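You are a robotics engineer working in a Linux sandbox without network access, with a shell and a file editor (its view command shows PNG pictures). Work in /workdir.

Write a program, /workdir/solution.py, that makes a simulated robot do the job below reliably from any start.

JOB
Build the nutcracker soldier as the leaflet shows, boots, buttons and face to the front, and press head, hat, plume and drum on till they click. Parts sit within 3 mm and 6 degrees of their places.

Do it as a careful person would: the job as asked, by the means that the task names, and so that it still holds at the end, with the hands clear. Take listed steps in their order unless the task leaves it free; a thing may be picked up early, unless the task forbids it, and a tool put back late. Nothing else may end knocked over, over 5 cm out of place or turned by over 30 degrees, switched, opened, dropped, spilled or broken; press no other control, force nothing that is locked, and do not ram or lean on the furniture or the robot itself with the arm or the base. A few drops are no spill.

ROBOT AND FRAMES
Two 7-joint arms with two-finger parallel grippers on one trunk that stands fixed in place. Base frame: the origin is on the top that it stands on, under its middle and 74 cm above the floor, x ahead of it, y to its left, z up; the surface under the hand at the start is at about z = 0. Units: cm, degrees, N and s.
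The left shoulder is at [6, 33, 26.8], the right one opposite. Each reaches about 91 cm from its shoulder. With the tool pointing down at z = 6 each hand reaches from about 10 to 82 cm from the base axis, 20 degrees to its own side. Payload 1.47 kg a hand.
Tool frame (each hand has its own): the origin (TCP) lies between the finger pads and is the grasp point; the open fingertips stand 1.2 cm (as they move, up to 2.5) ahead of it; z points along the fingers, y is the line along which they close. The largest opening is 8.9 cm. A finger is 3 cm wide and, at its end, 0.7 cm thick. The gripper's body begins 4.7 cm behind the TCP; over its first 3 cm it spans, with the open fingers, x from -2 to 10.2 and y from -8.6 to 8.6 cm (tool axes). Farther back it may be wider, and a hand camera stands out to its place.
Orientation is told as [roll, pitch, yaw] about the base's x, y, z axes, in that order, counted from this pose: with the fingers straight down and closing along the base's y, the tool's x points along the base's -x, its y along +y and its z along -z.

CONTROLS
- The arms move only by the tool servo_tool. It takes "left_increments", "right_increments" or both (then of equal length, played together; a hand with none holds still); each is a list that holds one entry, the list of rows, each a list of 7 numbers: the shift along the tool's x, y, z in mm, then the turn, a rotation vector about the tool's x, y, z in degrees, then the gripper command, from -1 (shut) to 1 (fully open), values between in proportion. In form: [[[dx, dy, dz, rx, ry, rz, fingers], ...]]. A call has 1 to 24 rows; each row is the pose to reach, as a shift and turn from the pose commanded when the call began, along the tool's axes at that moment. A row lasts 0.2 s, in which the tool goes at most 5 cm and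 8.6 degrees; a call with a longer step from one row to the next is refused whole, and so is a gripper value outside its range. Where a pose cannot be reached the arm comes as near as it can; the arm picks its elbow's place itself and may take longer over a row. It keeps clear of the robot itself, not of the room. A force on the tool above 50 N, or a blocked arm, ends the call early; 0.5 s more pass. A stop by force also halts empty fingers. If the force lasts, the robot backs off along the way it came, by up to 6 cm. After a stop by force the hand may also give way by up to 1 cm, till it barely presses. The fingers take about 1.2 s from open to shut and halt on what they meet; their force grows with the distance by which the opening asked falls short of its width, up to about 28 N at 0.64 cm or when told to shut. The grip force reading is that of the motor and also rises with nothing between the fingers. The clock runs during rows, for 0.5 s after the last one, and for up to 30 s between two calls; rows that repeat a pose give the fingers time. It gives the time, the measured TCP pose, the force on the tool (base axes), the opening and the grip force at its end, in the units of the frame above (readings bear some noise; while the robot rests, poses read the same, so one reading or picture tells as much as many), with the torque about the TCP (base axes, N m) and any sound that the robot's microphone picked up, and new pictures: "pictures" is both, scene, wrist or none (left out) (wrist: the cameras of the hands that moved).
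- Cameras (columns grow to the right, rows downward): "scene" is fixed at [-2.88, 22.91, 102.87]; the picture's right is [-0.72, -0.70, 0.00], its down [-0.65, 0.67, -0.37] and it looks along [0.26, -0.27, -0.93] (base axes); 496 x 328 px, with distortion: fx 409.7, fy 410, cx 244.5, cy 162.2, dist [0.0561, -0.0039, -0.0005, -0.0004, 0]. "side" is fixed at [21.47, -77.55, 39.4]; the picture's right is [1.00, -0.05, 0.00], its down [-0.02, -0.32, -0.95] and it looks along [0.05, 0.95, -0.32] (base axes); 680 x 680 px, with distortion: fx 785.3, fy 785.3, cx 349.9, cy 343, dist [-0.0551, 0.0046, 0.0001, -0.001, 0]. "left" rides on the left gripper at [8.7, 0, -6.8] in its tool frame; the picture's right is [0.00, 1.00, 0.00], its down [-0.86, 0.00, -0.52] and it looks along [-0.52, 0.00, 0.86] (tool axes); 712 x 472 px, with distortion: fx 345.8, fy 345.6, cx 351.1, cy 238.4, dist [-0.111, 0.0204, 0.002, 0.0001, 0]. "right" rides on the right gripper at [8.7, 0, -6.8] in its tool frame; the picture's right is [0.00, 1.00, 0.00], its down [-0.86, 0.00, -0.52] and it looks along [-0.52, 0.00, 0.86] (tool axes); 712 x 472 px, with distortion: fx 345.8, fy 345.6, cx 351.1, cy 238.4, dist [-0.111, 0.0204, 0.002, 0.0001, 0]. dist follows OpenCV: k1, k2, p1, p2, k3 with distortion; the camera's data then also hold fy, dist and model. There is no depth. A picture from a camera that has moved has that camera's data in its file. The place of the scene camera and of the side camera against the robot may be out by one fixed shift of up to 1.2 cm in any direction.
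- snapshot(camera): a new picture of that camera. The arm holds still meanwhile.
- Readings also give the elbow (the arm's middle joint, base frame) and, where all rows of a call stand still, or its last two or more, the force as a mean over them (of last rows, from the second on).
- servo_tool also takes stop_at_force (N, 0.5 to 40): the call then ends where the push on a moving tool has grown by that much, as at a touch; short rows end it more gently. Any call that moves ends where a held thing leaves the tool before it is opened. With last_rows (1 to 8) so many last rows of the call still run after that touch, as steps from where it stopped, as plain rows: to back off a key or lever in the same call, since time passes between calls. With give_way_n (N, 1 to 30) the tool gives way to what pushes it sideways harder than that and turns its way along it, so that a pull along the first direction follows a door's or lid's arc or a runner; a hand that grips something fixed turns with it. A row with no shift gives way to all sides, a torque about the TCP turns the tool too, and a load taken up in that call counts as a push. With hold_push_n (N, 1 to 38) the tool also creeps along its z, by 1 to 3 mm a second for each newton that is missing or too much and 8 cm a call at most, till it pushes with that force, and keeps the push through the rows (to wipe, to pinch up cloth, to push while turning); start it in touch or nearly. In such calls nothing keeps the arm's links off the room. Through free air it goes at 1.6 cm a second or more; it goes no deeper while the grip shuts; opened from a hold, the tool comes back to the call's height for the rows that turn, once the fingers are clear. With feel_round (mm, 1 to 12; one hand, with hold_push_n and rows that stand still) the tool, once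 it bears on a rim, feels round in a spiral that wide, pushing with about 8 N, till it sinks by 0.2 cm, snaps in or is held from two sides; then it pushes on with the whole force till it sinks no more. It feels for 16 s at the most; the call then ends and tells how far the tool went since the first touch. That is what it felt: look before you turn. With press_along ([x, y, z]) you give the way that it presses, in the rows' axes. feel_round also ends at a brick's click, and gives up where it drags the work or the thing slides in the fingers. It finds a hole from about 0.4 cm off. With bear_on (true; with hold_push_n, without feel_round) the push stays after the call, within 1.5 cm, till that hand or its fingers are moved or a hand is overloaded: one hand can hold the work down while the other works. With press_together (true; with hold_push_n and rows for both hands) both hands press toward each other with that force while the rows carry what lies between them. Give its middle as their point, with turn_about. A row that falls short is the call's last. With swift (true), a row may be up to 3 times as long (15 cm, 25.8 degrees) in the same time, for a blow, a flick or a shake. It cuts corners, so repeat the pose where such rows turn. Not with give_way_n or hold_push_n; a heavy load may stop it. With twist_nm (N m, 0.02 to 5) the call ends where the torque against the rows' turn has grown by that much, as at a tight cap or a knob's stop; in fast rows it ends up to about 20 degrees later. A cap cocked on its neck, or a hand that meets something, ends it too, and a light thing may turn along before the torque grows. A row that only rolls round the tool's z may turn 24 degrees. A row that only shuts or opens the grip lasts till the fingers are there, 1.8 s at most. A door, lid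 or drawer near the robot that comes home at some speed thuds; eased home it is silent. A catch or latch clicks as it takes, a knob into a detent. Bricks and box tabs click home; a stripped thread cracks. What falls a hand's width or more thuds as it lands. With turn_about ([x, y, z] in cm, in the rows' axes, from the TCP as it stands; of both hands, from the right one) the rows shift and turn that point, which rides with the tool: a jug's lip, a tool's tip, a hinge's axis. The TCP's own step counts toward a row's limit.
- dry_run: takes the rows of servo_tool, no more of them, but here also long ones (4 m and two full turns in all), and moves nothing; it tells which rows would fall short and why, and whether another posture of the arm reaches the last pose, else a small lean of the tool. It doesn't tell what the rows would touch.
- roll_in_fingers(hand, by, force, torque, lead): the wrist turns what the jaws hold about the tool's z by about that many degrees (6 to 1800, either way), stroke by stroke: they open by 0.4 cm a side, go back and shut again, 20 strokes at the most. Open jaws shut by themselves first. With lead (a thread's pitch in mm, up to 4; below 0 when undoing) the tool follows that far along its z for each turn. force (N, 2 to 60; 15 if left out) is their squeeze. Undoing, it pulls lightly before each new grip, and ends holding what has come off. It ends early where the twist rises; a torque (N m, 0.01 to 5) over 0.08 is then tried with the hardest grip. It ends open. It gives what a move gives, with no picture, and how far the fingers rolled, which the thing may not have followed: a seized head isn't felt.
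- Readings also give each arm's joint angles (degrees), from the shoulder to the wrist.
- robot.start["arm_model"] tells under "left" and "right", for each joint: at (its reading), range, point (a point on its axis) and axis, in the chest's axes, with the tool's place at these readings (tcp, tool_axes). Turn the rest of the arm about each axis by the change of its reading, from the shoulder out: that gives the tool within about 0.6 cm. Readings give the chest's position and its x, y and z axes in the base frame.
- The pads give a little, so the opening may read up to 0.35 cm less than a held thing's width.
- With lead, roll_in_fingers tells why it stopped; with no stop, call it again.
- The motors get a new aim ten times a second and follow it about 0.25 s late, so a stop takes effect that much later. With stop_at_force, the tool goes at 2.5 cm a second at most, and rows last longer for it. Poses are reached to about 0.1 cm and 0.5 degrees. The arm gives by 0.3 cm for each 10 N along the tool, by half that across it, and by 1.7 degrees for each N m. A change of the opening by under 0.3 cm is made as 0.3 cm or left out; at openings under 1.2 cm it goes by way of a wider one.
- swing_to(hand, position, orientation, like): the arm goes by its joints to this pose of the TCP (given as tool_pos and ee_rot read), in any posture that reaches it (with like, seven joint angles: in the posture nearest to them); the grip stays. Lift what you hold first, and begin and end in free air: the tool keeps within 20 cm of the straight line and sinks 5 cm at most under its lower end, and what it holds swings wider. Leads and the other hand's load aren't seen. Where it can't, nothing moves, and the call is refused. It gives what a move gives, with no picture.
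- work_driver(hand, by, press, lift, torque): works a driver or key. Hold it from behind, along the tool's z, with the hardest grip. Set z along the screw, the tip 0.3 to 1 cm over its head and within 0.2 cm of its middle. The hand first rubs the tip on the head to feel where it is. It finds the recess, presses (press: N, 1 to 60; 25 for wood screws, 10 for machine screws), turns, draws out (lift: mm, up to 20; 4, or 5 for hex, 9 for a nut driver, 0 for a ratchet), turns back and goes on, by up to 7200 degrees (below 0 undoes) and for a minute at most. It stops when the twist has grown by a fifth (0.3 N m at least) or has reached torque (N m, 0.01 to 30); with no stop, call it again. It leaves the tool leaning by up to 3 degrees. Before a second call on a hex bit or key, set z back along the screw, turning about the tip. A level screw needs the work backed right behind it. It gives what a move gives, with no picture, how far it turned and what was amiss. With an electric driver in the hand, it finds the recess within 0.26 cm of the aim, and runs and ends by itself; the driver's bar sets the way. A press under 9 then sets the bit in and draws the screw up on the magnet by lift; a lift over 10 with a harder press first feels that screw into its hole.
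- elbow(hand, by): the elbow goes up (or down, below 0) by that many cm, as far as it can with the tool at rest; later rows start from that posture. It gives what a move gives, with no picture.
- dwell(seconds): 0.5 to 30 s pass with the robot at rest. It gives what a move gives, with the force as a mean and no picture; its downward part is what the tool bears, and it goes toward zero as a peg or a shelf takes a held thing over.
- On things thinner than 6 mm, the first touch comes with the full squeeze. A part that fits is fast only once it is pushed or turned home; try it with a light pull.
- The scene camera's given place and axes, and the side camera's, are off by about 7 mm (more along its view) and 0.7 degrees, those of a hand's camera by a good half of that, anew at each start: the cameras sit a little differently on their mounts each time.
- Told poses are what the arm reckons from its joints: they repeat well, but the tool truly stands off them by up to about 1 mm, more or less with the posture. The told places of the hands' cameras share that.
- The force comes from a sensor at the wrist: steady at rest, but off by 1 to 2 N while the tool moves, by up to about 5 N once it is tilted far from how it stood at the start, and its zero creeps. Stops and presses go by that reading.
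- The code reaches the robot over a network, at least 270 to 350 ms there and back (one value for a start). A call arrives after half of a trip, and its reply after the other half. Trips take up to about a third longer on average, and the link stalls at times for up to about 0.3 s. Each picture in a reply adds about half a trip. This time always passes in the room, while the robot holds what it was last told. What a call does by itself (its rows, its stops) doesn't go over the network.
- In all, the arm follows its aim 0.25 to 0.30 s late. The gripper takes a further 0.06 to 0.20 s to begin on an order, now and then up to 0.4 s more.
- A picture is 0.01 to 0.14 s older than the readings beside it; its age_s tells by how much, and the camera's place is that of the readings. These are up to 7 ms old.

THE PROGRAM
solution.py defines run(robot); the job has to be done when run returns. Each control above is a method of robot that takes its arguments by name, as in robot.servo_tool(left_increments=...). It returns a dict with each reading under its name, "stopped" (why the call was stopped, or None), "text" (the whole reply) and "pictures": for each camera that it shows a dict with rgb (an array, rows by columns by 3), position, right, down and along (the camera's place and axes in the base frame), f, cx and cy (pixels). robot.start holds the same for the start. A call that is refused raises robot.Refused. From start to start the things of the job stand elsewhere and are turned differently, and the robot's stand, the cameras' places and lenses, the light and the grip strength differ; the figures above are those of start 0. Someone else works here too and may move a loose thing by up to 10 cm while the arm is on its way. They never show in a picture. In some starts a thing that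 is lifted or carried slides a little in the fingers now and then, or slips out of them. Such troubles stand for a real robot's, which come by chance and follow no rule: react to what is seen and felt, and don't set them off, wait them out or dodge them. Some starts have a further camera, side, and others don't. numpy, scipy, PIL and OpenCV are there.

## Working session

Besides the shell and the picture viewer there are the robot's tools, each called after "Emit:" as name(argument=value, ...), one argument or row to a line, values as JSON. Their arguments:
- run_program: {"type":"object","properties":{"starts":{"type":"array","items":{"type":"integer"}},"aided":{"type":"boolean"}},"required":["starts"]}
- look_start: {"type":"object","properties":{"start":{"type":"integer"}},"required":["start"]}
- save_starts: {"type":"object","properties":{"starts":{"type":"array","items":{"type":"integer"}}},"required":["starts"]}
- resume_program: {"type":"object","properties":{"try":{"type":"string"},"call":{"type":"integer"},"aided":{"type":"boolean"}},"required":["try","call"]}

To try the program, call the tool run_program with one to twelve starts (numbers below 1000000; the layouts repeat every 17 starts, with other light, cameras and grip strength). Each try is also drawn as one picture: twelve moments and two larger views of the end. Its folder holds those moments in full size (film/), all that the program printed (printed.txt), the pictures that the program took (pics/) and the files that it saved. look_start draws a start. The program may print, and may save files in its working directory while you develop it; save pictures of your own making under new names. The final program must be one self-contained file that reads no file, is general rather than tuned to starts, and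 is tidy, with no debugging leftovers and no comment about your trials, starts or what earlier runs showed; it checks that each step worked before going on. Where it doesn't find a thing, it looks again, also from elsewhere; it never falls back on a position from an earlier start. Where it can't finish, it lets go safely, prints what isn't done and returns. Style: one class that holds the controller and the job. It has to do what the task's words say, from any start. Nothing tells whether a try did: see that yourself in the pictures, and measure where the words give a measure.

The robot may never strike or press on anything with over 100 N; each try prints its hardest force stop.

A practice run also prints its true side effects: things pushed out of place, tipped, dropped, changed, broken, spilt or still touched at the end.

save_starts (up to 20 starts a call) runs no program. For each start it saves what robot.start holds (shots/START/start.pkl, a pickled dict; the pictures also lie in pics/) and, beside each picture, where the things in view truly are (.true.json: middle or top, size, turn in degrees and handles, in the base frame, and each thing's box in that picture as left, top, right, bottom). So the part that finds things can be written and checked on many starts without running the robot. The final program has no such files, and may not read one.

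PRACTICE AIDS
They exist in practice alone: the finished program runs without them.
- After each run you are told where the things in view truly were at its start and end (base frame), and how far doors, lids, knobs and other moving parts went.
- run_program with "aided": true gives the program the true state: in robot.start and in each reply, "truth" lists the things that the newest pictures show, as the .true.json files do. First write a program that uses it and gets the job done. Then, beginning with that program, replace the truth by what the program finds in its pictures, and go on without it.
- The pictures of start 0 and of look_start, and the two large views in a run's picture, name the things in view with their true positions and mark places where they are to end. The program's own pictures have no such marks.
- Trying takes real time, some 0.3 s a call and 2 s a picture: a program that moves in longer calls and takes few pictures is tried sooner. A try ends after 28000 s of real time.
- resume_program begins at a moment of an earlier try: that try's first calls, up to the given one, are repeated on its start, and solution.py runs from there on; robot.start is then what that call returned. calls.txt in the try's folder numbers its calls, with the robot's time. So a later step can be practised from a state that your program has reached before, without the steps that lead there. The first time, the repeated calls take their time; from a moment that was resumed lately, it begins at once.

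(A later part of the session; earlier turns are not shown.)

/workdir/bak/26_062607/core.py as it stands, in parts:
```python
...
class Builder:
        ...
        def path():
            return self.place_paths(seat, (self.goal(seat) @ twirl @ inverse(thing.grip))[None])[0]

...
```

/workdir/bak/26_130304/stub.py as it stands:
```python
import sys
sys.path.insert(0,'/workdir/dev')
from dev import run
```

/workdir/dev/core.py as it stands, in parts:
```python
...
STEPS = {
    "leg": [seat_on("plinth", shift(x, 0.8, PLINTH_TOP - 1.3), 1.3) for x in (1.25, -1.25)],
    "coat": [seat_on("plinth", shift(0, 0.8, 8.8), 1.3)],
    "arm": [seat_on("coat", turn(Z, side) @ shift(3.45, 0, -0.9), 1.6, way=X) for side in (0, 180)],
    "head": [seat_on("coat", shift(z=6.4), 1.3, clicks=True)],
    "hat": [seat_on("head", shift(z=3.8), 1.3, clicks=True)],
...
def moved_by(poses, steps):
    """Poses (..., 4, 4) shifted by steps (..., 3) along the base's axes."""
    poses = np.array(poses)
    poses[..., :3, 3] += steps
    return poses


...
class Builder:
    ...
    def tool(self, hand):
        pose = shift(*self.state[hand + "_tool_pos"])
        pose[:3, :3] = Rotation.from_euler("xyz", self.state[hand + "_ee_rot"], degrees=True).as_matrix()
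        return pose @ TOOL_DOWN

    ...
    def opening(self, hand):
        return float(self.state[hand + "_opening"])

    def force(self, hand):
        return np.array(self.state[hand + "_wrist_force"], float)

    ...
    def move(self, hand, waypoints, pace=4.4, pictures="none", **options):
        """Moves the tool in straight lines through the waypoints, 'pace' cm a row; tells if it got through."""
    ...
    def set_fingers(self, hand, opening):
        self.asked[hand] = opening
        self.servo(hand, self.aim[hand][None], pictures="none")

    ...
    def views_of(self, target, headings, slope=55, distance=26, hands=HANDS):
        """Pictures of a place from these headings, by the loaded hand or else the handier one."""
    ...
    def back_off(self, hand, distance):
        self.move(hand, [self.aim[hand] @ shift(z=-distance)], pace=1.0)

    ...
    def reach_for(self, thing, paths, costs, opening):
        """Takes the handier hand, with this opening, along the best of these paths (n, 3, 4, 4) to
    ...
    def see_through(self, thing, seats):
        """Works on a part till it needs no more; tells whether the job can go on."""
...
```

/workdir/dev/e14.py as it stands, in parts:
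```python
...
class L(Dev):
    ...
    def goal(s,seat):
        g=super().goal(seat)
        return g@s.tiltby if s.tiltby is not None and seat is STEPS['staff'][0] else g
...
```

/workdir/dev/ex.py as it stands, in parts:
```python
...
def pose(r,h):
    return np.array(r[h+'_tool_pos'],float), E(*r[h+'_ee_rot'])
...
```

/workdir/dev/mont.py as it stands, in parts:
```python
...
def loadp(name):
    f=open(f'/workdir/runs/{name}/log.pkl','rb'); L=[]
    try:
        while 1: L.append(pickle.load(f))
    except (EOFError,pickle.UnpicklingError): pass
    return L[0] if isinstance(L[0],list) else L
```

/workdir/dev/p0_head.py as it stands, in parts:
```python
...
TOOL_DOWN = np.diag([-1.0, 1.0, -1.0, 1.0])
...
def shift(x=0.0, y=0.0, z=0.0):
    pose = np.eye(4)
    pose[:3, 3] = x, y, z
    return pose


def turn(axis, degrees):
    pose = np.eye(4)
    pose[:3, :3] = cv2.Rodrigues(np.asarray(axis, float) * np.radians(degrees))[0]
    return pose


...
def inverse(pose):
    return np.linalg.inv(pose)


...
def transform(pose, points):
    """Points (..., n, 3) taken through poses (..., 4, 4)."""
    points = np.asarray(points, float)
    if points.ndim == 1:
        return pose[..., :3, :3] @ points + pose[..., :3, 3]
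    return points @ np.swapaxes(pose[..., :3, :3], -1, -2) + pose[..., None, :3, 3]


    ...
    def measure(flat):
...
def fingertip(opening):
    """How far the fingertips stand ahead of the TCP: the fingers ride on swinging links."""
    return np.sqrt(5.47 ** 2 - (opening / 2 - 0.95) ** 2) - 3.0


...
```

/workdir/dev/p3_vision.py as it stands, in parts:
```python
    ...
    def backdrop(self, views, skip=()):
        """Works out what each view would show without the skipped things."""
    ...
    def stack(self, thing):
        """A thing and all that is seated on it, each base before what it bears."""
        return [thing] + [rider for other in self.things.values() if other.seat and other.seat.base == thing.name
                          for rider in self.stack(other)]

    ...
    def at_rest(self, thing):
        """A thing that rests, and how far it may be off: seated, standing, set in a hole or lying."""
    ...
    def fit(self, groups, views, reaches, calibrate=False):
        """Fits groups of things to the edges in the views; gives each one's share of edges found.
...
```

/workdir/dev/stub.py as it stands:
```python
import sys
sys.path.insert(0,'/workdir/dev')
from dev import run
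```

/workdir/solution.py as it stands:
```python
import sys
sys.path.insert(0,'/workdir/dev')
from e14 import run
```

```bash
cd /workdir/dev; grep -E "INJECT|DROPPED|CAUGHT|SHOVE|closely|plan |reach|failed|gone|SLID" ../runs/026_start1002/notes.txt | tail -32 | cut -c1-150; echo; grep -E "INJECT|DROPPED|CAUGHT|SHOVE|closely|plan None|reach|failed|gone|SLID|STOP [^t]" ../runs/026_start1004/notes.txt | cut -c1-150
```

```text
248 889 other arm reach other arm 10 left 41.3 136
260 961 other arm closely other arm True 3 [45.35 24.94  0.96] 89
264 971 other arm plan None
264 971 other arm reach other arm 4 None
276 1046 other arm closely other arm True 3 [45.44 25.08  1.15] 93
278 1053 other arm plan None
278 1053 other arm reach other arm 9 None
291 1125 other arm closely other arm True 3 [45.41 25.08  1.18] 90
297 1141 other arm plan None
297 1141 other arm reach other arm 9 None
309 1216 other arm closely other arm True 3 [45.47 25.18  1.31] 92
311 1222 other arm plan None
311 1222 other arm reach other arm 10 left 53.7 145
323 1298 other arm closely other arm True 3 [45.42 25.09  1.16] 91
329 1314 other arm plan None
329 1314 other arm reach other arm 10 left 56.3 135
341 1390 other arm closely other arm True 3 [45.46 25.24  1.35] 94
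343 1398 other arm plan None
343 1398 other arm reach other arm 9 None
355 1475 other arm closely other arm True 3 [45.39 25.06  1.12] 90
359 1485 other arm plan None
359 1485 other arm reach other arm 9 None
371 1562 other arm closely other arm True 3 [45.53 24.91  1.01] 92
377 1577 other arm plan None
377 1577 other arm reach other arm 10 left 65.4 137
390 1654 other arm closely other arm True 3 [45.51 24.99  1.  ] 92
392 1662 other arm plan None
392 1662 other arm reach other arm 9 None
405 1735 other arm closely other arm True 3 [45.42 25.1   1.15] 91
409 1745 other arm plan None
409 1745 other arm reach other arm 9 None
421 1820 other arm closely other arm True 3 [45.41 25.09  1.16] 90

65 256 one leg INJECT one leg [18.87 23.01  8.82] z 10
67 261 one leg DROPPED one leg
67 261 one leg put failed
78 304 one leg closely one leg True 3 [38.83  4.65  1.05] 90
156 579 other leg closely other leg True 3 [ 17.2  -21.26   1.68] 100
225 785 coat INJECT coat [13.82  5.09  7.86] z 24
227 791 coat DROPPED coat
227 791 coat put failed
238 833 coat closely coat True 3 [25.73 -6.16  3.32] 110
272 963 coat closely coat True 3 [16.02 15.88  2.58] 90
357 1209 head SLID 0.75 50 [-0.42 -0.32 -0.01 -3.49  3.72 -7.33]
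377 1255 head reach head 24 right -0.4 4
434 1397 one arm reach one arm 192 left -0.2 145
485 1534 other arm reach other arm 159 left -0.1 147
```

```bash
cd /workdir/dev; export OMP_NUM_THREADS=1 OPENBLAS_NUM_THREADS=1; cat rp.py | head -40; grep -E "audit (one|other) arm|reach (one|other) arm" ../runs/026_start106/notes.txt | cut -c1-120; python - <<'EOF'
import pickle
from rp import *
L=loadp('026_start106')
for t,r in L[1:][::-1]:
    if r.get('truth'):
        for q in r['truth']:
            if 'arm' in q['name'] or 'staff' in q['name']: print(q)
        break
EOF
```

```text
"""replay helpers: builder with beliefs as logged after call n"""
from dev import *
from tv import compare,overlay,scene,kind_of,centre,OFF
from mont import mont,loadp
def at(run,n,L=None):
    L=L or loadp(run); b=Builder(Record(start=pickle.load(open(f'/workdir/runs/{run}/start.pkl','rb'))))
    r=[r for t,r in L[1:] if r['n']==n][0]; last=[r for t,r in L[1:] if r['n']<=n and 'left_tool_pos' in r][-1]
    b.state={**last,'pictures':r.get('pictures',{})}; b.mount=dict(r['mount'])
    cps=sorted(int(f.split('cp')[-1][:-4]) for f in glob.glob(f'/workdir/runs/{run}/cp*.pkl')); cp=[c for c in cps if c<n]
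    if cp:
        for k,t in pickle.load(open(f'/workdir/runs/{run}/cp{cp[-1]}.pkl','rb'))[0].items():
            if t['seat'] is not None: b.things[k].seat=ALLSEATS[t['seat']]
    for k,(p,h) in r['belief'].items():
        t=b.things[k]; t.pose=p; t.hand=h
        if h: t.grip=inverse(b.tool(h))@p
    V=[b.view_from(h,p) for h,p in b.state['pictures'].items()]
    return b,(V[0] if V else None),r
def crop(b,v,im,point,half=70,scale=3):
    s=transform(inverse(b.camera(v)),point); c=to_pixels(v,s[:2]/s[2]); M=np.array([[scale,0,scale*(half-c[0])],[0,scale,scale*(half-c[1])]])
    return cv2.warpAffine(im,M,(2*half*scale,)*2,flags=cv2.INTER_CUBIC),M
def shot(b,v,point,names=None,half=70,scale=3,gamma=.7):
    im,M=crop(b,v,(255*(v.rgb/255)**gamma).astype('u1'),point,half,scale); sc=scene(b)+v.robot
    for t in b.things.values():
        if t.pose is None or names is not None and t.name not in names: continue
        e=model_edges(placed(t.shape.solids,t.pose),sc,v,b.camera(v))
        for p in to_pixels(v,e.spots)@M[:,:2].T+M[:,2]: cv2.circle(im,(int(p[0]*16),int(p[1]*16)),16,(0,255,255),-1,cv2.LINE_AA,4)
    return im
if __name__=='__main__':
    run,name=sys.argv[1],sys.argv[2].replace('_',' '); L=loadp(run); ims=[]; lab=[]
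    half=int(os.environ.get('H',75))
    for n in sys.argv[3:]:
        b,v,r=at(run,int(n),L); t=b.things[name]; c=transform(t.pose,(0,0,float(os.environ.get('Z',t.shape.height/2))))
        ims.append(shot(b,v,c,None if not os.environ.get('RAW') else [],half,max(1,round(230/half)))); q=compare(t,r['truth']) if 'truth' in r else None
        lab.append(n+(' d%s y%.0f t%.0f'%(np.round(q[0],2),q[1],q[2]) if q else ''))
    mont(ims,min(4,len(ims)),labels=lab)
118 412 one arm audit one arm 0.92 [ 0.19  0.   -0.03] t 2.2 s -0.0 0.63
118 412 one arm reach one arm 137 left -0.1 104
126 435 one arm audit one arm 0.97 [-0.   -0.01  0.  ] t 0.5 s 0.0 0.08
156 517 other arm audit other arm 0.86 [ 0.4  -0.01 -0.07] t 2.7 s -0.0 1.34
156 517 other arm reach other arm 137 left -0.2 137
168 549 other arm audit other arm 0.98 [ 0.18  0.03 -0.03] t 2.2 s 0.0 0.62
168 549 other arm reach other arm 139 left -0.2 137
180 580 other arm audit other arm 0.96 [-0.    0.02  0.01] t 0.5 s 0.0 0.15
265 792 next audit one arm 0.93 [ 0.17 -0.03 -0.05] t 2.2 s 0.0 0.58
265 792 next audit other arm 0.89 [ 0.13  0.01 -0.02] t 1.8 s -0.0 0.43
265 792 one arm reach one arm 147 left 0.0 102
273 815 one arm audit one arm 0.98 [-0.01 -0.02 -0.06] t 1.1 s 0.0 0.22
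275 822 next audit one arm 0.93 [ 0.01 -0.04 -0.05] t 1.5 s 0.0 0.25
275 822 next audit other arm 0.89 [ 0.14 -0.   -0.05] t 1.9 s -0.0 0.49
416 1295 next audit one arm 0.91 [ 0.08 -0.04 -0.06] t 2.4 s 0.0 0.39
416 1295 next audit other arm 0.93 [ 0.08 -0.   -0.04] t 1.7 s -0.0 0.31
670 2190 next audit one arm 0.90 [ 0.13 -0.03 -0.06] t 3.0 s 0.1 0.50
670 2190 next audit other arm 0.88 [ 0.09  0.03 -0.05] t 5.4 s -0.1 0.91
670 2190 other arm reach other arm 16 left 0.6 42
683 2226 other arm audit other arm 0.85 [ 0.03  0.06 -0.03] t 5.5 s -0.1 0.91
685 2232 next audit one arm 0.92 [ 0.12 -0.03 -0.06] t 3.2 s 0.1 0.54
685 2232 next audit other arm 0.91 [-0.    0.07 -0.03] t 5.8 s -0.1 0.97
{'name': 'soldier arm', 'centre': [33.1, -6.2, 11.6], 'size': [3.3, 1.7, 7.4], 'yaw': -78.0, 'tilt': 4, 'foot_top_z': [7.8, 15.4]}
{'name': 'soldier arm', 'centre': [32.0, -1.0, 11.6], 'size': [3.3, 1.7, 7.4], 'yaw': 105.0, 'tilt': 6, 'foot_top_z': [7.8, 15.4]}
{'name': 'gilt staff', 'centre': [29.5, 1.4, 8.2], 'size': [1.4, 1.4, 15.6], 'yaw': -80.0, 'tilt': 2, 'foot_top_z': [0.4, 16.0]}
```

```bash
cd /workdir/dev; cat > e15.py <<'EOF'
"""staff alone: which way of righting it works"""
from dev import *
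import dev,json
class L(Dev):
    def crooked(s,p): return False
    def lean_of(s,t): return np.degrees((inverse(s.goal(t.seat))@t.pose)[:2,2])
    def three(s,t):
        P=s.things['plinth']; front=np.degrees(np.arctan2(*P.pose[1::-1,1])); target=transform(t.pose,(0,0,6.0))
        views=s.views_of(target,front+np.array([-25,25]),35,22); side=s.views_of(target,front+np.array([-80]),35,22); out=[]
        for V in (views,views+side):
            s.backdrop(V); s.fit([s.at_rest(P)],V,(8,4,2)); s.measure(t,V); t.pose=s.raw; out.append(s.lean_of(t))
        return out
    def deviation(s,p):
        s.raw=p.pose; return super().deviation(p)
    def go(s,t,base,h,heading,slants,opening=2.2):
        ch=list(product(slants,(90,270)))
        tools=np.array([base@shift(z=h)@turn(Z,heading+side)@turn(Y,sl)@TOOL_DOWN@shift(z=1.0-fingertip(0.85)) for sl,side in ch])
        return s.reach_for(t,np.stack([tools@shift(z=-6.0),tools,tools],1),np.zeros(len(tools)),opening)
    def build(s):
        t=s.things['staff']; rng=np.random.default_rng(int(s.first['left_tool_pos'][0]*100)); s.see_through(t,STEPS['staff']); log=open('trials.txt','w')
        two,now=s.three(t); print(json.dumps(dict(m='placed',h=float(transform(inverse(t.grip),(0,0,0))[2]),after=now.tolist(),two=two.tolist())),file=log,flush=True)
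        SL=[-75,-60,-45,45,60,75]
        for k in range(24):
            if not t.seat: break
            g=s.goal(t.seat); a=np.hypot(*now); head=np.degrees(np.arctan2(now[1],now[0])); h=float(rng.choice([7,10.5])); rel=str(rng.choice(['direct','guide']))
            m=str(rng.choice(['guide','grip','grip'])) if a>1.2 else str(rng.choice(['regrip','lean']))
            if m=='lean':
                head=rng.uniform(0,360); p=s.go(t,g@turn(Z,head)@turn(Y,2.4)@turn(Z,-head),h,head,SL)
                if p: s.set_fingers(p.hand,0.85)
            elif m=='guide':
                p=s.go(t,g@turn(Z,head)@shift(-.08)@turn(Z,-head),h,head,SL)
                if p: s.set_fingers(p.hand,0.85)
            else:
                az=rng.uniform(0,360); tip=g@turn(Z,head)@shift(z=.7)@turn(Y,a*(m=='grip'))@shift(z=-.7)@turn(Z,-head)
                p=s.go(t,tip,h,az,SL)
                if p:
                    s.set_fingers(p.hand,0.0)
                    if m=='grip': s.move(p.hand,[g@inverse(tip)@s.aim[p.hand]],pace=0.1)
                    if rel=='guide': s.set_fingers(p.hand,0.85)
            if not p: continue
            want=g@inverse(tip)@p.path[1] if m in('grip','regrip') else p.path[1]
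            miss=g[:3,:3].T@(s.tool(p.hand)[:3,3]-want[:3,3]); f=s.force(p.hand); op=s.opening(p.hand); cl=g[:3,:3].T@s.tool(p.hand)[:3,1]
            s.set_fingers(p.hand,2.2); s.back_off(p.hand,6.0); before=now; two,now=s.three(t)
            print(json.dumps(dict(m=m,h=h,rel=rel,before=before.tolist(),after=now.tolist(),two=two.tolist(),miss=miss.tolist(),f=f.tolist(),op=op,cl=cl.tolist())),file=log,flush=True)
def run(robot): dev.run(robot,L)
EOF
sed 's/from dev import run/from e15 import run/' stub.py > ../solution.py; python -c "import e15"; grep -n "def at_rest" -A16 p3_vision.py; grep -n "def fingertip" -A5 p0_head.py
```

```text
204:    def at_rest(self, thing):
205-        """A thing that rests, and how far it may be off: seated, standing, set in a hole or lying."""
206-        middle, axis = self.middle(thing), thing.pose[:3, 2]
207-        if thing.seat:
208-            pivot, slack = thing.pose @ shift(z=thing.shape.joint), thing.shape.play
209-        elif abs(axis[2]) > 0.999 and (not thing.shape.tilts or transform(thing.pose, thing.shape.corners)[:, 2].min() < 0.1):
210-            pivot, slack = shift(*middle), (1, 1, 0.004, 0.03, 0.03, 15)
211-        elif abs(axis[2]) > 0.97:
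212-            pivot, slack = thing.pose @ shift(z=1.2), (0.2, 0.2, 0.06, 1.5, 1.5, 15)
213-        else:
214-            level = unit(np.cross(Z, axis))
215-            pivot, slack = frame(level, np.cross(axis, level), axis, middle), (0.5, 0.12, 0.5, 2.5, 5, 15)
216-        return Record(things=self.stack(thing), frame=pivot,
217-                      slack=np.array(slack) * [1, 1, 1, 1, 1, 0.001 if thing.shape.turns_freely else 1])
218-
219-    def fit(self, groups, views, reaches, calibrate=False):
220-        """Fits groups of things to the edges in the views; gives each one's share of edges found.
243:def fingertip(opening):
244-    """How far the fingertips stand ahead of the TCP: the fingers ride on swinging links."""
245-    return np.sqrt(5.47 ** 2 - (opening / 2 - 0.95) ** 2) - 3.0
246-
247-
248-def hand_balls(opening):
```

Emit:
run_program(
  starts=[0,1,3,4,5,9],
  aided=true,
)

```text
start 0: the program ran to its end; ended at 940 s after 294 calls; force stops 0; side effects: none; picture: runs/027_start0/film.png
truly, at the start (base frame, cm): nutcracker plinth middle [27.9, 0.7, 1.6], turned -99.0 degrees; booted leg middle [27.8, 38.4, 1.1], turned 180.0 degrees; booted leg middle [21.4, 11.7, 4.8], turned -87.0 degrees; soldier coat middle [13.2, -0.2, 3.9], turned -19.0 degrees; soldier arm middle [4.2, 7.6, 3.7], turned 60.0 degrees; soldier arm middle [20.4, 35.2, 0.7], turned -81.0 degrees; gilt staff middle [28.7, 19.1, 8.3], turned -90.0 degrees; soldier head middle [18.4, -24.3, 2.6], turned -114.0 degrees; soldier hat middle [13.3, -13.8, 1.9], turned -120.0 degrees; hat plume middle [28.5, 25.0, 3.2], turned -90.0 degrees; toy drum middle [35.1, -27.6, 1.4], turned -72.0 degrees; nutcracker leaflet middle [50.3, 3.5, 13.3], turned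 -91.0 degrees; art brush middle [29.0, 48.2, 12.6], turned -72.0 degrees; art brush middle [30.0, 48.8, 12.6], turned -40.0 degrees; art brush middle [30.5, 50.5, 12.6], turned 8.0 degrees; drying rack middle [21.5, 22.0, 1.2], turned -90.0 degrees
truly, at the end (base frame, cm): nutcracker plinth middle [28.0, 0.9, 1.6], turned -99.0 degrees; booted leg middle [27.8, 38.4, 1.1], turned 180.0 degrees; booted leg middle [21.4, 11.7, 4.8], turned -87.0 degrees; soldier coat middle [13.2, -0.2, 3.9], turned -19.0 degrees; soldier arm middle [4.2, 7.6, 3.7], turned 60.0 degrees; soldier arm middle [20.4, 35.2, 0.7], turned -81.0 degrees; gilt staff middle [27.7, 6.5, 8.2], turned -69.0 degrees; soldier head middle [18.4, -24.3, 2.6], turned -114.0 degrees; soldier hat middle [13.3, -13.8, 1.9], turned -120.0 degrees; hat plume middle [28.5, 25.0, 3.2], turned -90.0 degrees; toy drum middle [35.1, -27.6, 1.4], turned -72.0 degrees
Not done: plume, coat, hat, drum, head, one leg, other leg, one arm, other arm
real 618 cpu 78 mem 211

start 1: the program ran to its end; ended at 1066 s after 356 calls; force stops 0; side effects: none; picture: runs/027_start1/film.png
truly, at the start (base frame, cm): nutcracker plinth middle [38.7, -1.9, 1.6], turned -80.0 degrees; booted leg middle [46.2, 21.0, 1.1], turned 170.0 degrees; booted leg middle [18.6, 22.6, 4.8], turned -32.0 degrees; soldier coat middle [13.8, 5.1, 3.9], turned -91.0 degrees; soldier arm middle [21.7, 6.0, 3.7], turned 104.0 degrees; soldier arm middle [29.1, 38.7, 3.7], turned 48.0 degrees; gilt staff middle [42.2, 25.1, 8.3], turned -88.0 degrees; soldier head middle [25.3, -11.0, 1.9], turned -147.0 degrees; soldier hat middle [40.5, -14.4, 1.9], turned -161.0 degrees; hat plume middle [41.8, 30.9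, 3.2], turned -88.0 degrees; toy drum middle [29.6, -22.5, 1.4], turned -117.0 degrees; nutcracker leaflet middle [57.6, 7.2, 13.3], turned -89.0 degrees; drying rack middle [34.9, 27.7, 1.2], turned -88.0 degrees; wood stain tin middle [36.5, -44.0, 5.9], turned -105.0 degrees; art brush middle [39.0, 53.2, 12.6], turned -72.0 degrees; art brush middle [40.0, 53.8, 12.6], turned -40.0 degrees
truly, at the end (base frame, cm): nutcracker plinth middle [38.9, -2.0, 1.6], turned -81.0 degrees; booted leg middle [46.2, 21.0, 1.1], turned 170.0 degrees; booted leg middle [18.6, 22.6, 4.8], turned -32.0 degrees; soldier coat middle [13.8, 5.1, 3.9], turned -91.0 degrees; soldier arm middle [21.7, 6.0, 3.7], turned 104.0 degrees; soldier arm middle [29.1, 38.7, 3.7], turned 48.0 degrees; gilt staff middle [37.1, 3.7, 8.2], turned 67.0 degrees; soldier head middle [25.3, -11.0, 1.9], turned -147.0 degrees; soldier hat middle [40.5, -14.4, 1.9], turned -161.0 degrees; hat plume middle [41.8, 30.9, 3.2], turned -88.0 degrees; toy drum middle [29.6, -22.5, 1.4], turned -117.0 degrees
Not done: staff, plume, coat, hat, drum, head, one leg, other leg, one arm, other arm
real 679 cpu 82 mem 213

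start 3: the program ran to its end; ended at 819 s after 263 calls; force stops 0; side effects: none; picture: runs/027_start3/film.png
truly, at the start (base frame, cm): nutcracker plinth middle [34.3, 11.5, 1.6], turned 119.0 degrees; booted leg middle [45.9, 28.8, 1.1], turned -124.0 degrees; booted leg middle [29.0, 27.7, 4.8], turned 74.0 degrees; soldier coat middle [19.9, -18.1, 3.9], turned -44.0 degrees; soldier arm middle [46.7, 51.1, 3.7], turned 119.0 degrees; soldier arm middle [48.4, 45.0, 3.7], turned -19.0 degrees; gilt staff middle [41.8, 35.6, 8.3], turned -91.0 degrees; soldier head middle [25.2, -5.8, 1.9], turned 70.0 degrees; soldier hat middle [42.6, -3.8, 1.9], turned 138.0 degrees; hat plume middle [41.8, 41.5, 3.2], turned -91.0 degrees; toy drum middle [35.9, -16.7, 1.4], turned 6.0 degrees; art brush middle [44.0, 63.2, 12.6], turned -72.0 degrees; art brush middle [45.0, 63.8, 12.6], turned -40.0 degrees; art brush middle [45.5, 65.5, 12.6], turned 8.0 degrees; art brush middle [44.8, 66.5, 12.5], turned 5.0 degrees; nutcracker leaflet middle [64.1, 15.8, 13.3], turned -90.0 degrees
truly, at the end (base frame, cm): nutcracker plinth middle [34.4, 11.4, 1.6], turned 119.0 degrees; booted leg middle [45.9, 28.8, 1.1], turned -124.0 degrees; booted leg middle [29.0, 27.7, 4.8], turned 74.0 degrees; soldier coat middle [19.9, -18.1, 3.9], turned -44.0 degrees; soldier arm middle [46.7, 51.1, 3.7], turned 119.0 degrees; soldier arm middle [48.4, 45.0, 3.7], turned -19.0 degrees; gilt staff middle [38.2, 7.1, 8.2], turned 86.0 degrees; soldier head middle [25.2, -5.8, 1.9], turned 70.0 degrees; soldier hat middle [42.6, -3.8, 1.9], turned 138.0 degrees; hat plume middle [41.8, 41.4, 3.2], turned -91.0 degrees; toy drum middle [35.9, -16.7,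 1.4], turned 6.0 degrees
Not done: plume, coat, hat, drum, head, one leg, other leg, one arm, other arm
real 572 cpu 77 mem 211

start 4: the program ran to its end; ended at 1055 s after 339 calls; force stops 0; side effects: none; picture: runs/027_start4/film.png
truly, at the start (base frame, cm): nutcracker plinth middle [31.6, -3.6, 1.6], turned -79.0 degrees; booted leg middle [26.4, 11.3, 1.0], turned 36.0 degrees; booted leg middle [18.1, -10.6, 4.8], turned -72.0 degrees; soldier coat middle [5.6, -10.5, 3.9], turned 127.0 degrees; soldier arm middle [20.3, 35.3, 3.7], turned 57.0 degrees; soldier arm middle [11.2, 20.7, 3.7], turned -139.0 degrees; gilt staff middle [34.3, 21.2, 8.3], turned -85.0 degrees; soldier head middle [13.4, -21.9, 2.6], turned -58.0 degrees; soldier hat middle [29.8, -16.7, 1.9], turned -145.0 degrees; hat plume middle [33.7, 27.1, 3.2], turned -85.0 degrees; toy drum middle [26.1, -31.9, 1.4], turned -174.0 degrees; nutcracker leaflet middle [52.3, -3.5, 13.3], turned -98.0 degrees; drying rack middle [27.0, 23.5, 1.2], turned -85.0 degrees; art brush middle [34.0, 48.2, 12.6], turned -72.0 degrees; art brush middle [35.0, 48.8, 12.6], turned -40.0 degrees; art brush middle [35.5, 50.5, 12.6], turned 8.0 degrees
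truly, at the end (base frame, cm): nutcracker plinth middle [31.7, -3.3, 1.6], turned -80.0 degrees; booted leg middle [26.4, 11.3, 1.0], turned 36.0 degrees; booted leg middle [18.1, -10.6, 4.8], turned -72.0 degrees; soldier coat middle [5.6, -10.5, 3.9], turned 127.0 degrees; soldier arm middle [20.3, 35.3, 3.7], turned 57.0 degrees; soldier arm middle [11.2, 20.7, 3.7], turned -139.0 degrees; gilt staff middle [29.7, 2.0, 8.2], turned -13.0 degrees; soldier head middle [13.4, -21.9, 2.6], turned -58.0 degrees; soldier hat middle [29.8, -16.7, 1.9], turned -145.0 degrees; hat plume middle [33.7, 27.0, 3.2], turned -85.0 degrees; toy drum middle [26.1, -31.9, 1.4], turned -174.0 degrees
Not done: plume, coat, hat, drum, head, one leg, other leg, one arm, other arm
real 708 cpu 82 mem 213

start 5: the program ran to its end; ended at 1338 s after 447 calls; force stops 0; side effects: none; picture: runs/027_start5/film.png
truly, at the start (base frame, cm): nutcracker plinth middle [35.5, -1.6, 1.6], turned -51.0 degrees; booted leg middle [18.5, 26.1, 2.3], turned 108.0 degrees; booted leg middle [45.1, 18.5, 4.8], turned 63.0 degrees; soldier coat middle [31.8, -35.5, 3.9], turned -39.0 degrees; soldier arm middle [15.0, 4.2, 3.7], turned -111.0 degrees; soldier arm middle [17.7, 17.1, 3.7], turned -109.0 degrees; gilt staff middle [38.1, 22.3, 8.3], turned -90.0 degrees; soldier head middle [24.2, -16.5, 2.6], turned -78.0 degrees; soldier hat middle [21.1, -6.4, 1.9], turned -91.0 degrees; hat plume middle [38.2, 28.3, 3.2], turned -90.0 degrees; toy drum middle [36.0, -18.3, 1.4], turned -80.0 degrees; nutcracker leaflet middle [58.3, 2.9, 13.3], turned -89.0 degrees; drying rack middle [31.1, 25.4, 1.2], turned -90.0 degrees; art brush middle [39.0, 48.2, 12.6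], turned -72.0 degrees; art brush middle [40.0, 48.8, 12.6], turned -40.0 degrees; art brush middle [40.5, 50.5, 12.6], turned 8.0 degrees
truly, at the end (base frame, cm): nutcracker plinth middle [35.6, -1.5, 1.6], turned -51.0 degrees; booted leg middle [18.4, 26.1, 2.3], turned 109.0 degrees; booted leg middle [45.1, 18.5, 4.8], turned 63.0 degrees; soldier coat middle [31.8, -35.5, 3.9], turned -39.0 degrees; soldier arm middle [15.0, 4.2, 3.7], turned -111.0 degrees; soldier arm middle [17.7, 17.1, 3.7], turned -109.0 degrees; gilt staff middle [31.3, 2.3, 8.2], turned 73.0 degrees; soldier head middle [24.2, -16.5, 2.6], turned -78.0 degrees; soldier hat middle [21.1, -6.4, 1.9], turned -91.0 degrees; hat plume middle [38.2, 28.3, 3.2], turned -90.0 degrees; toy drum middle [36.0, -18.3, 1.4], turned -80.0 degrees
Not done: plume, coat, hat, drum, head, one leg, other leg, one arm, other arm
real 850 cpu 86 mem 214

start 9: the program ran to its end; ended at 915 s after 285 calls; force stops 0; side effects: none; picture: runs/027_start9/film.png
truly, at the start (base frame, cm): nutcracker plinth middle [37.0, 6.9, 1.6], turned 22.0 degrees; booted leg middle [45.8, 37.7, 1.1], turned 26.0 degrees; booted leg middle [43.7, 35.9, 4.8], turned -116.0 degrees; soldier coat middle [16.5, 0.2, 3.9], turned -53.0 degrees; soldier arm middle [20.3, 21.2, 3.7], turned 20.0 degrees; soldier arm middle [33.3, 18.8, 3.7], turned -90.0 degrees; gilt staff middle [36.0, 28.8, 8.3], turned -87.0 degrees; soldier head middle [19.0, -15.4, 1.9], turned -175.0 degrees; soldier hat middle [42.7, -8.6, 1.9], turned -5.0 degrees; hat plume middle [35.5, 34.7, 3.2], turned -87.0 degrees; toy drum middle [43.9, -14.9, 1.4], turned -93.0 degrees; nutcracker leaflet middle [60.1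, 8.9, 13.3], turned -91.0 degrees; drying rack middle [28.6, 31.3, 1.2], turned -87.0 degrees; art brush middle [39.0, 58.2, 12.6], turned -72.0 degrees; art brush middle [40.0, 58.8, 12.6], turned -40.0 degrees; wood stain tin middle [36.5, -39.0, 5.9], turned -105.0 degrees
truly, at the end (base frame, cm): nutcracker plinth middle [35.7, 2.1, 1.6], turned 23.0 degrees; booted leg middle [45.8, 37.7, 1.1], turned 26.0 degrees; booted leg middle [43.7, 35.9, 4.8], turned -116.0 degrees; soldier coat middle [16.5, 0.2, 3.9], turned -53.0 degrees; soldier arm middle [20.3, 21.2, 3.7], turned 20.0 degrees; soldier arm middle [33.3, 18.8, 3.7], turned -90.0 degrees; gilt staff middle [31.0, -1.2, 8.2], turned 105.0 degrees; soldier head middle [19.0, -15.4, 1.9], turned -175.0 degrees; soldier hat middle [42.7, -8.6, 1.9], turned -5.0 degrees; hat plume middle [35.5, 34.7, 3.2], turned -87.0 degrees; toy drum middle [43.9, -14.9, 1.4], turned -93.0 degrees
Not done: plume, coat, hat, drum, head, one leg, other leg, one arm, other arm
real 641 cpu 77 mem 215
```

```bash
cd /workdir/dev; cat > q42.py <<'EOF'
import json,glob,sys,numpy as np,collections
np.set_printoptions(precision=2,suppress=True,linewidth=200)
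G=collections.defaultdict(list); E=[]
for f in sorted(glob.glob('/workdir/runs/%s*/trials.txt'%sys.argv[1])):
    for l in open(f):
        t=json.loads(l); t['run']=f.split('start')[1].split('/')[0]; G[t['m'],round(t['h']) if t['m']!='placed' else 0,t.get('rel') if t['m'] in('grip','regrip') else ''].append(t); E.append(np.subtract(t['two'],t['after']))
for k in sorted(G): print(k,' '.join('%.1f'%x for x in sorted(np.hypot(*t['after']) for t in G[k])))
print('two-view error',np.std(E,0),np.abs(E).max(0))
print([(t['run'],round(t['h'],1)) for t in G['placed',0,'']])
for k in G:
  if k[0] in('grip','regrip') and k[1]==10:
    for t in G[k]:
        c=np.array(t['cl'][:2]); R=np.array([c,[-c[1],c[0]]])
        print(k[0],k[2],t['run'],'before',R@t['before'],'after',R@t['after'],'miss',R@t['miss'][:2],'%.2f'%t['miss'][2],'f%.1f'%np.linalg.norm(t['f']),t['op'])
EOF
python q42.py 027
```

```text
('grip', 7, 'direct') 0.1 0.1 1.5 1.9 2.1 2.3 2.3 2.6 2.6 2.8 2.9 2.9 3.0 3.1 3.1 3.1
('grip', 7, 'guide') 0.1 0.6 0.6 1.1 1.5 1.6 2.1 2.2 2.4 2.7 2.9 3.0 3.0 3.1 3.3 3.5 3.6
('grip', 10, 'direct') 0.4 0.4 0.4 0.5 1.5 1.7 1.7 1.9 2.0 2.0 2.0 2.1 2.5 2.5 2.5 2.9 3.1 3.2 3.2
('grip', 10, 'guide') 0.0 0.1 0.1 0.1 0.2 0.2 0.3 0.8 1.0 2.0 2.1 2.7 2.8 2.9 3.1 3.1 3.4 3.6
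('guide', 7, '') 1.2 1.2 1.3 1.4 1.4 1.4 1.5 1.5 1.5 1.6 1.6 1.7 1.7 1.8 1.8 2.0 2.2 2.3 2.4 2.7 3.2 3.6
('guide', 10, '') 0.2 0.5 0.8 1.7 1.8 1.9 2.1 2.2 2.4 2.7 3.1 3.2
('lean', 7, '') 3.1 3.1 3.1 3.2 3.3 3.3 3.4 3.5 3.7
('lean', 10, '') 2.6 2.8 2.8 3.0
('placed', 0, '') 0.1 0.4 1.3 1.9 3.0 3.3
('regrip', 7, 'direct') 0.6 2.7 2.8 3.2 3.2
('regrip', 7, 'guide') 0.2 0.6 1.4 2.0
('regrip', 10, 'direct') 2.7 3.1
('regrip', 10, 'guide') 0.2 0.2 2.5
two-view error [0.04 0.1 ] [0.15 0.52]
[('0', 9.1), ('1', 9.1), ('3', 9.2), ('4', 9.1), ('5', 9.1), ('9', 9.0)]
grip direct 0 before [-1.03 -2.05] after [-0.69  1.8 ] miss [0.   0.02] 0.01 f0.5 0.6
grip direct 0 before [2.  0.7] after [-0.14 -0.37] miss [-0.03  0.03] -0.03 f0.5 0.6
grip direct 0 before [-0.21  1.56] after [-1.31  2.12] miss [ 0.   -0.02] 0.07 f1.0 0.6
grip direct 3 before [-0.96  3.17] after [ 3.09 -0.79] miss [-0.01 -0.02] -0.03 f0.6 0.59
grip direct 3 before [-2.8  -1.54] after [0.13 2.87] miss [ 0.   -0.04] 0.00 f0.2 0.59
grip direct 3 before [ 1.42 -1.75] after [-0.5  -1.59] miss [0.   0.02] 0.03 f0.1 0.59
grip direct 3 before [-1.88 -2.03] after [-0.02  0.39] miss [ 0.01 -0.03] 0.03 f0.3 0.59
grip direct 3 before [ 2.73 -0.11] after [-2.89  1.44] miss [0.02 0.01] -0.01 f0.9 0.59
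grip direct 3 before [2.01 1.65] after [ 0.34 -0.2 ] miss [-0.03  0.  ] 0.00 f0.2 0.59
grip direct 4 before [-1.87  1.09] after [-2.1  1.3] miss [-0.02 -0.03] -0.03 f0.7 0.6
grip direct 4 before [1.98 1.89] after [0.7 1.9] miss [ 0.04 -0.02] -0.02 f0.8 0.6
grip direct 4 before [ 1.36 -1.49] after [ 1.19 -1.17] miss [ 0.05 -0.02] 0.06 f0.9 0.6
grip direct 4 before [-1.26 -2.46] after [-0.74 -1.25] miss [0.02 0.  ] 0.04 f0.9 0.6
grip direct 4 before [1.52 1.49] after [ 0.24 -1.94] miss [ 0.05 -0.02] -0.05 f1.4 0.6
grip direct 4 before [0.92 2.74] after [-2.11 -1.38] miss [-0.   0.1] 0.04 f1.0 0.6
grip direct 4 before [-0.4  -1.93] after [-1.37 -1.64] miss [0.04 0.02] 0.02 f1.1 0.6
grip direct 9 before [ 2.57 -1.17] after [1.85 0.77] miss [ 0.02 -0.02] -0.06 f0.9 0.61
grip direct 9 before [-3.   -1.21] after [-3.08 -0.35] miss [0.01 0.04] 0.04 f1.3 0.61
grip direct 9 before [-1.18  1.38] after [-0.07 -0.54] miss [0.03 0.04] 0.00 f1.7 0.61
grip guide 0 before [-1.5  -2.52] after [-0.3   0.75] miss [-0.03  0.  ] -0.00 f0.6 0.8
grip guide 0 before [-0.6   2.55] after [2.09 0.38] miss [0.01 0.01] -0.02 f0.4 0.8
grip guide 0 before [0.56 2.57] after [-2.6   0.55] miss [ 0.02 -0.04] -0.01 f0.6 0.8
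grip guide 0 before [-1.15  0.95] after [-0.65  2.78] miss [-0.01 -0.01] 0.01 f0.9 0.8
grip guide 0 before [2.44 1.52] after [ 0.61 -0.85] miss [-0.02  0.01] 0.03 f0.7 0.8
grip guide 1 before [-0.62 -1.92] after [ 0.28 -0.08] miss [ 0.01 -0.08] -0.01 f1.0 0.8
grip guide 1 before [-2.14 -1.7 ] after [-0.41 -3.08] miss [0.01 0.06] 0.00 f0.6 0.8
grip guide 3 before [-1.77 -2.7 ] after [ 0.57 -3.38] miss [-0.01 -0.03] -0.02 f0.1 0.81
grip guide 3 before [ 3.03 -1.11] after [-0.12  0.08] miss [-0.05 -0.02] -0.01 f0.3 0.81
grip guide 4 before [-0.74  1.09] after [-0.28 -3.07] miss [0.04 0.01] -0.01 f0.4 0.8
grip guide 4 before [0.08 2.47] after [-0.01 -0.09] miss [-0.01  0.  ] -0.00 f0.6 0.8
grip guide 4 before [ 1.23 -1.13] after [ 0.16 -2.75] miss [0.03 0.04] 0.02 f0.5 0.8
grip guide 4 before [0.85 1.27] after [-0.13 -1.96] miss [-0.03  0.01] 0.02 f0.6 0.8
grip guide 5 before [3.22 1.72] after [-0.19  0.05] miss [ 0.06 -0.01] -0.01 f3.7 0.81
grip guide 5 before [ 1.01 -2.24] after [ 0.14 -0.01] miss [ 0.02 -0.02] 0.01 f1.6 0.81
grip guide 9 before [0.99 1.72] after [ 0.01 -0.03] miss [ 0.01 -0.03] 0.05 f0.5 0.79
grip guide 9 before [-2.62  1.64] after [ 0.18 -0.11] miss [0.03 0.04] 0.01 f1.8 0.79
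grip guide 9 before [-0.66 -3.03] after [-0.59  3.53] miss [-0.04 -0.05] -0.01 f1.4 0.79
regrip guide 1 before [ 0.  -0.1] after [-0.08 -0.15] miss [ 0.06 -0.03] -0.05 f3.1 0.8
regrip guide 4 before [ 0.01 -0.09] after [ 0.05 -0.18] miss [-0.02  0.04] 0.02 f0.7 0.8
regrip guide 5 before [0.58 0.01] after [-0.48  2.41] miss [-0.    0.03] 0.02 f1.5 0.81
regrip direct 1 before [0.22 0.19] after [0.7  2.99] miss [0.01 0.03] 0.01 f0.3 0.6
regrip direct 4 before [-0.18 -0.07] after [2.57 0.95] miss [ 0.   -0.03] 0.01 f0.6 0.6
```

```bash
cd /workdir/dev; cat > e16.py <<'EOF'
"""staff alone: slow push with one pad"""
from dev import *
import dev,json,e15
class L(e15.L):
    def build(s):
        t=s.things['staff']; rng=np.random.default_rng(int(s.first['left_tool_pos'][0]*100)); s.see_through(t,STEPS['staff']); log=open('trials.txt','w')
        two,now=s.three(t); print(json.dumps(dict(m='placed',h=9,after=now.tolist(),two=two.tolist())),file=log,flush=True)
        SL=[-75,-60,-45,45,60,75]
        for k in range(26):
            if not t.seat: break
            g=s.goal(t.seat); a=np.hypot(*now); head=np.degrees(np.arctan2(now[1],now[0])); h=float(rng.choice([7,10.5])); over=float(rng.choice([-.05,.05,.15])); ask=float(rng.choice([0,0,25,-25]))
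            m='push' if a>1.2 else 'lean'
            if m=='lean':
                head=rng.uniform(0,360); p=s.go(t,g@turn(Z,head)@turn(Y,2.4)@turn(Z,-head),h,head,SL)
                if p: s.set_fingers(p.hand,0.85); s.set_fingers(p.hand,2.2)
            else:
                n=turn(Z,head+ask)[:3,0]; u=turn(Z,head)[:3,0]
                end=g@shift(*(-(1.1-.3)*n-over*u)); run=np.radians(a)*h+.25+over
                p=s.go(t,end@shift(*(run*u)),h,head+ask,SL)
                if p:
                    e=moved_by(p.path[1],g[:3,:3]@(-run*u-(s.opening(p.hand)-2.2)/2*n)); s.move(p.hand,[e],pace=0.05)
                    miss=(g[:3,:3].T@(s.tool(p.hand)[:3,3]-e[:3,3]))@-n; s.move(p.hand,[p.path[1]],pace=0.1)
            if not p: continue
            s.back_off(p.hand,6.0); before=now; two,now=s.three(t); R=turn(Z,-head)[:2,:2]
            print(json.dumps(dict(m=m,h=h,over=over,ask=ask,before=(R@before).tolist(),after=(R@now).tolist(),two=(R@two).tolist(),miss=miss if m=='push' else 0,op=s.opening(p.hand))),file=log,flush=True)
def run(robot): dev.run(robot,L)
EOF
sed 's/from dev import run/from e16 import run/' stub.py > ../solution.py; python -c "import e16"
```

```text
(no output)
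```

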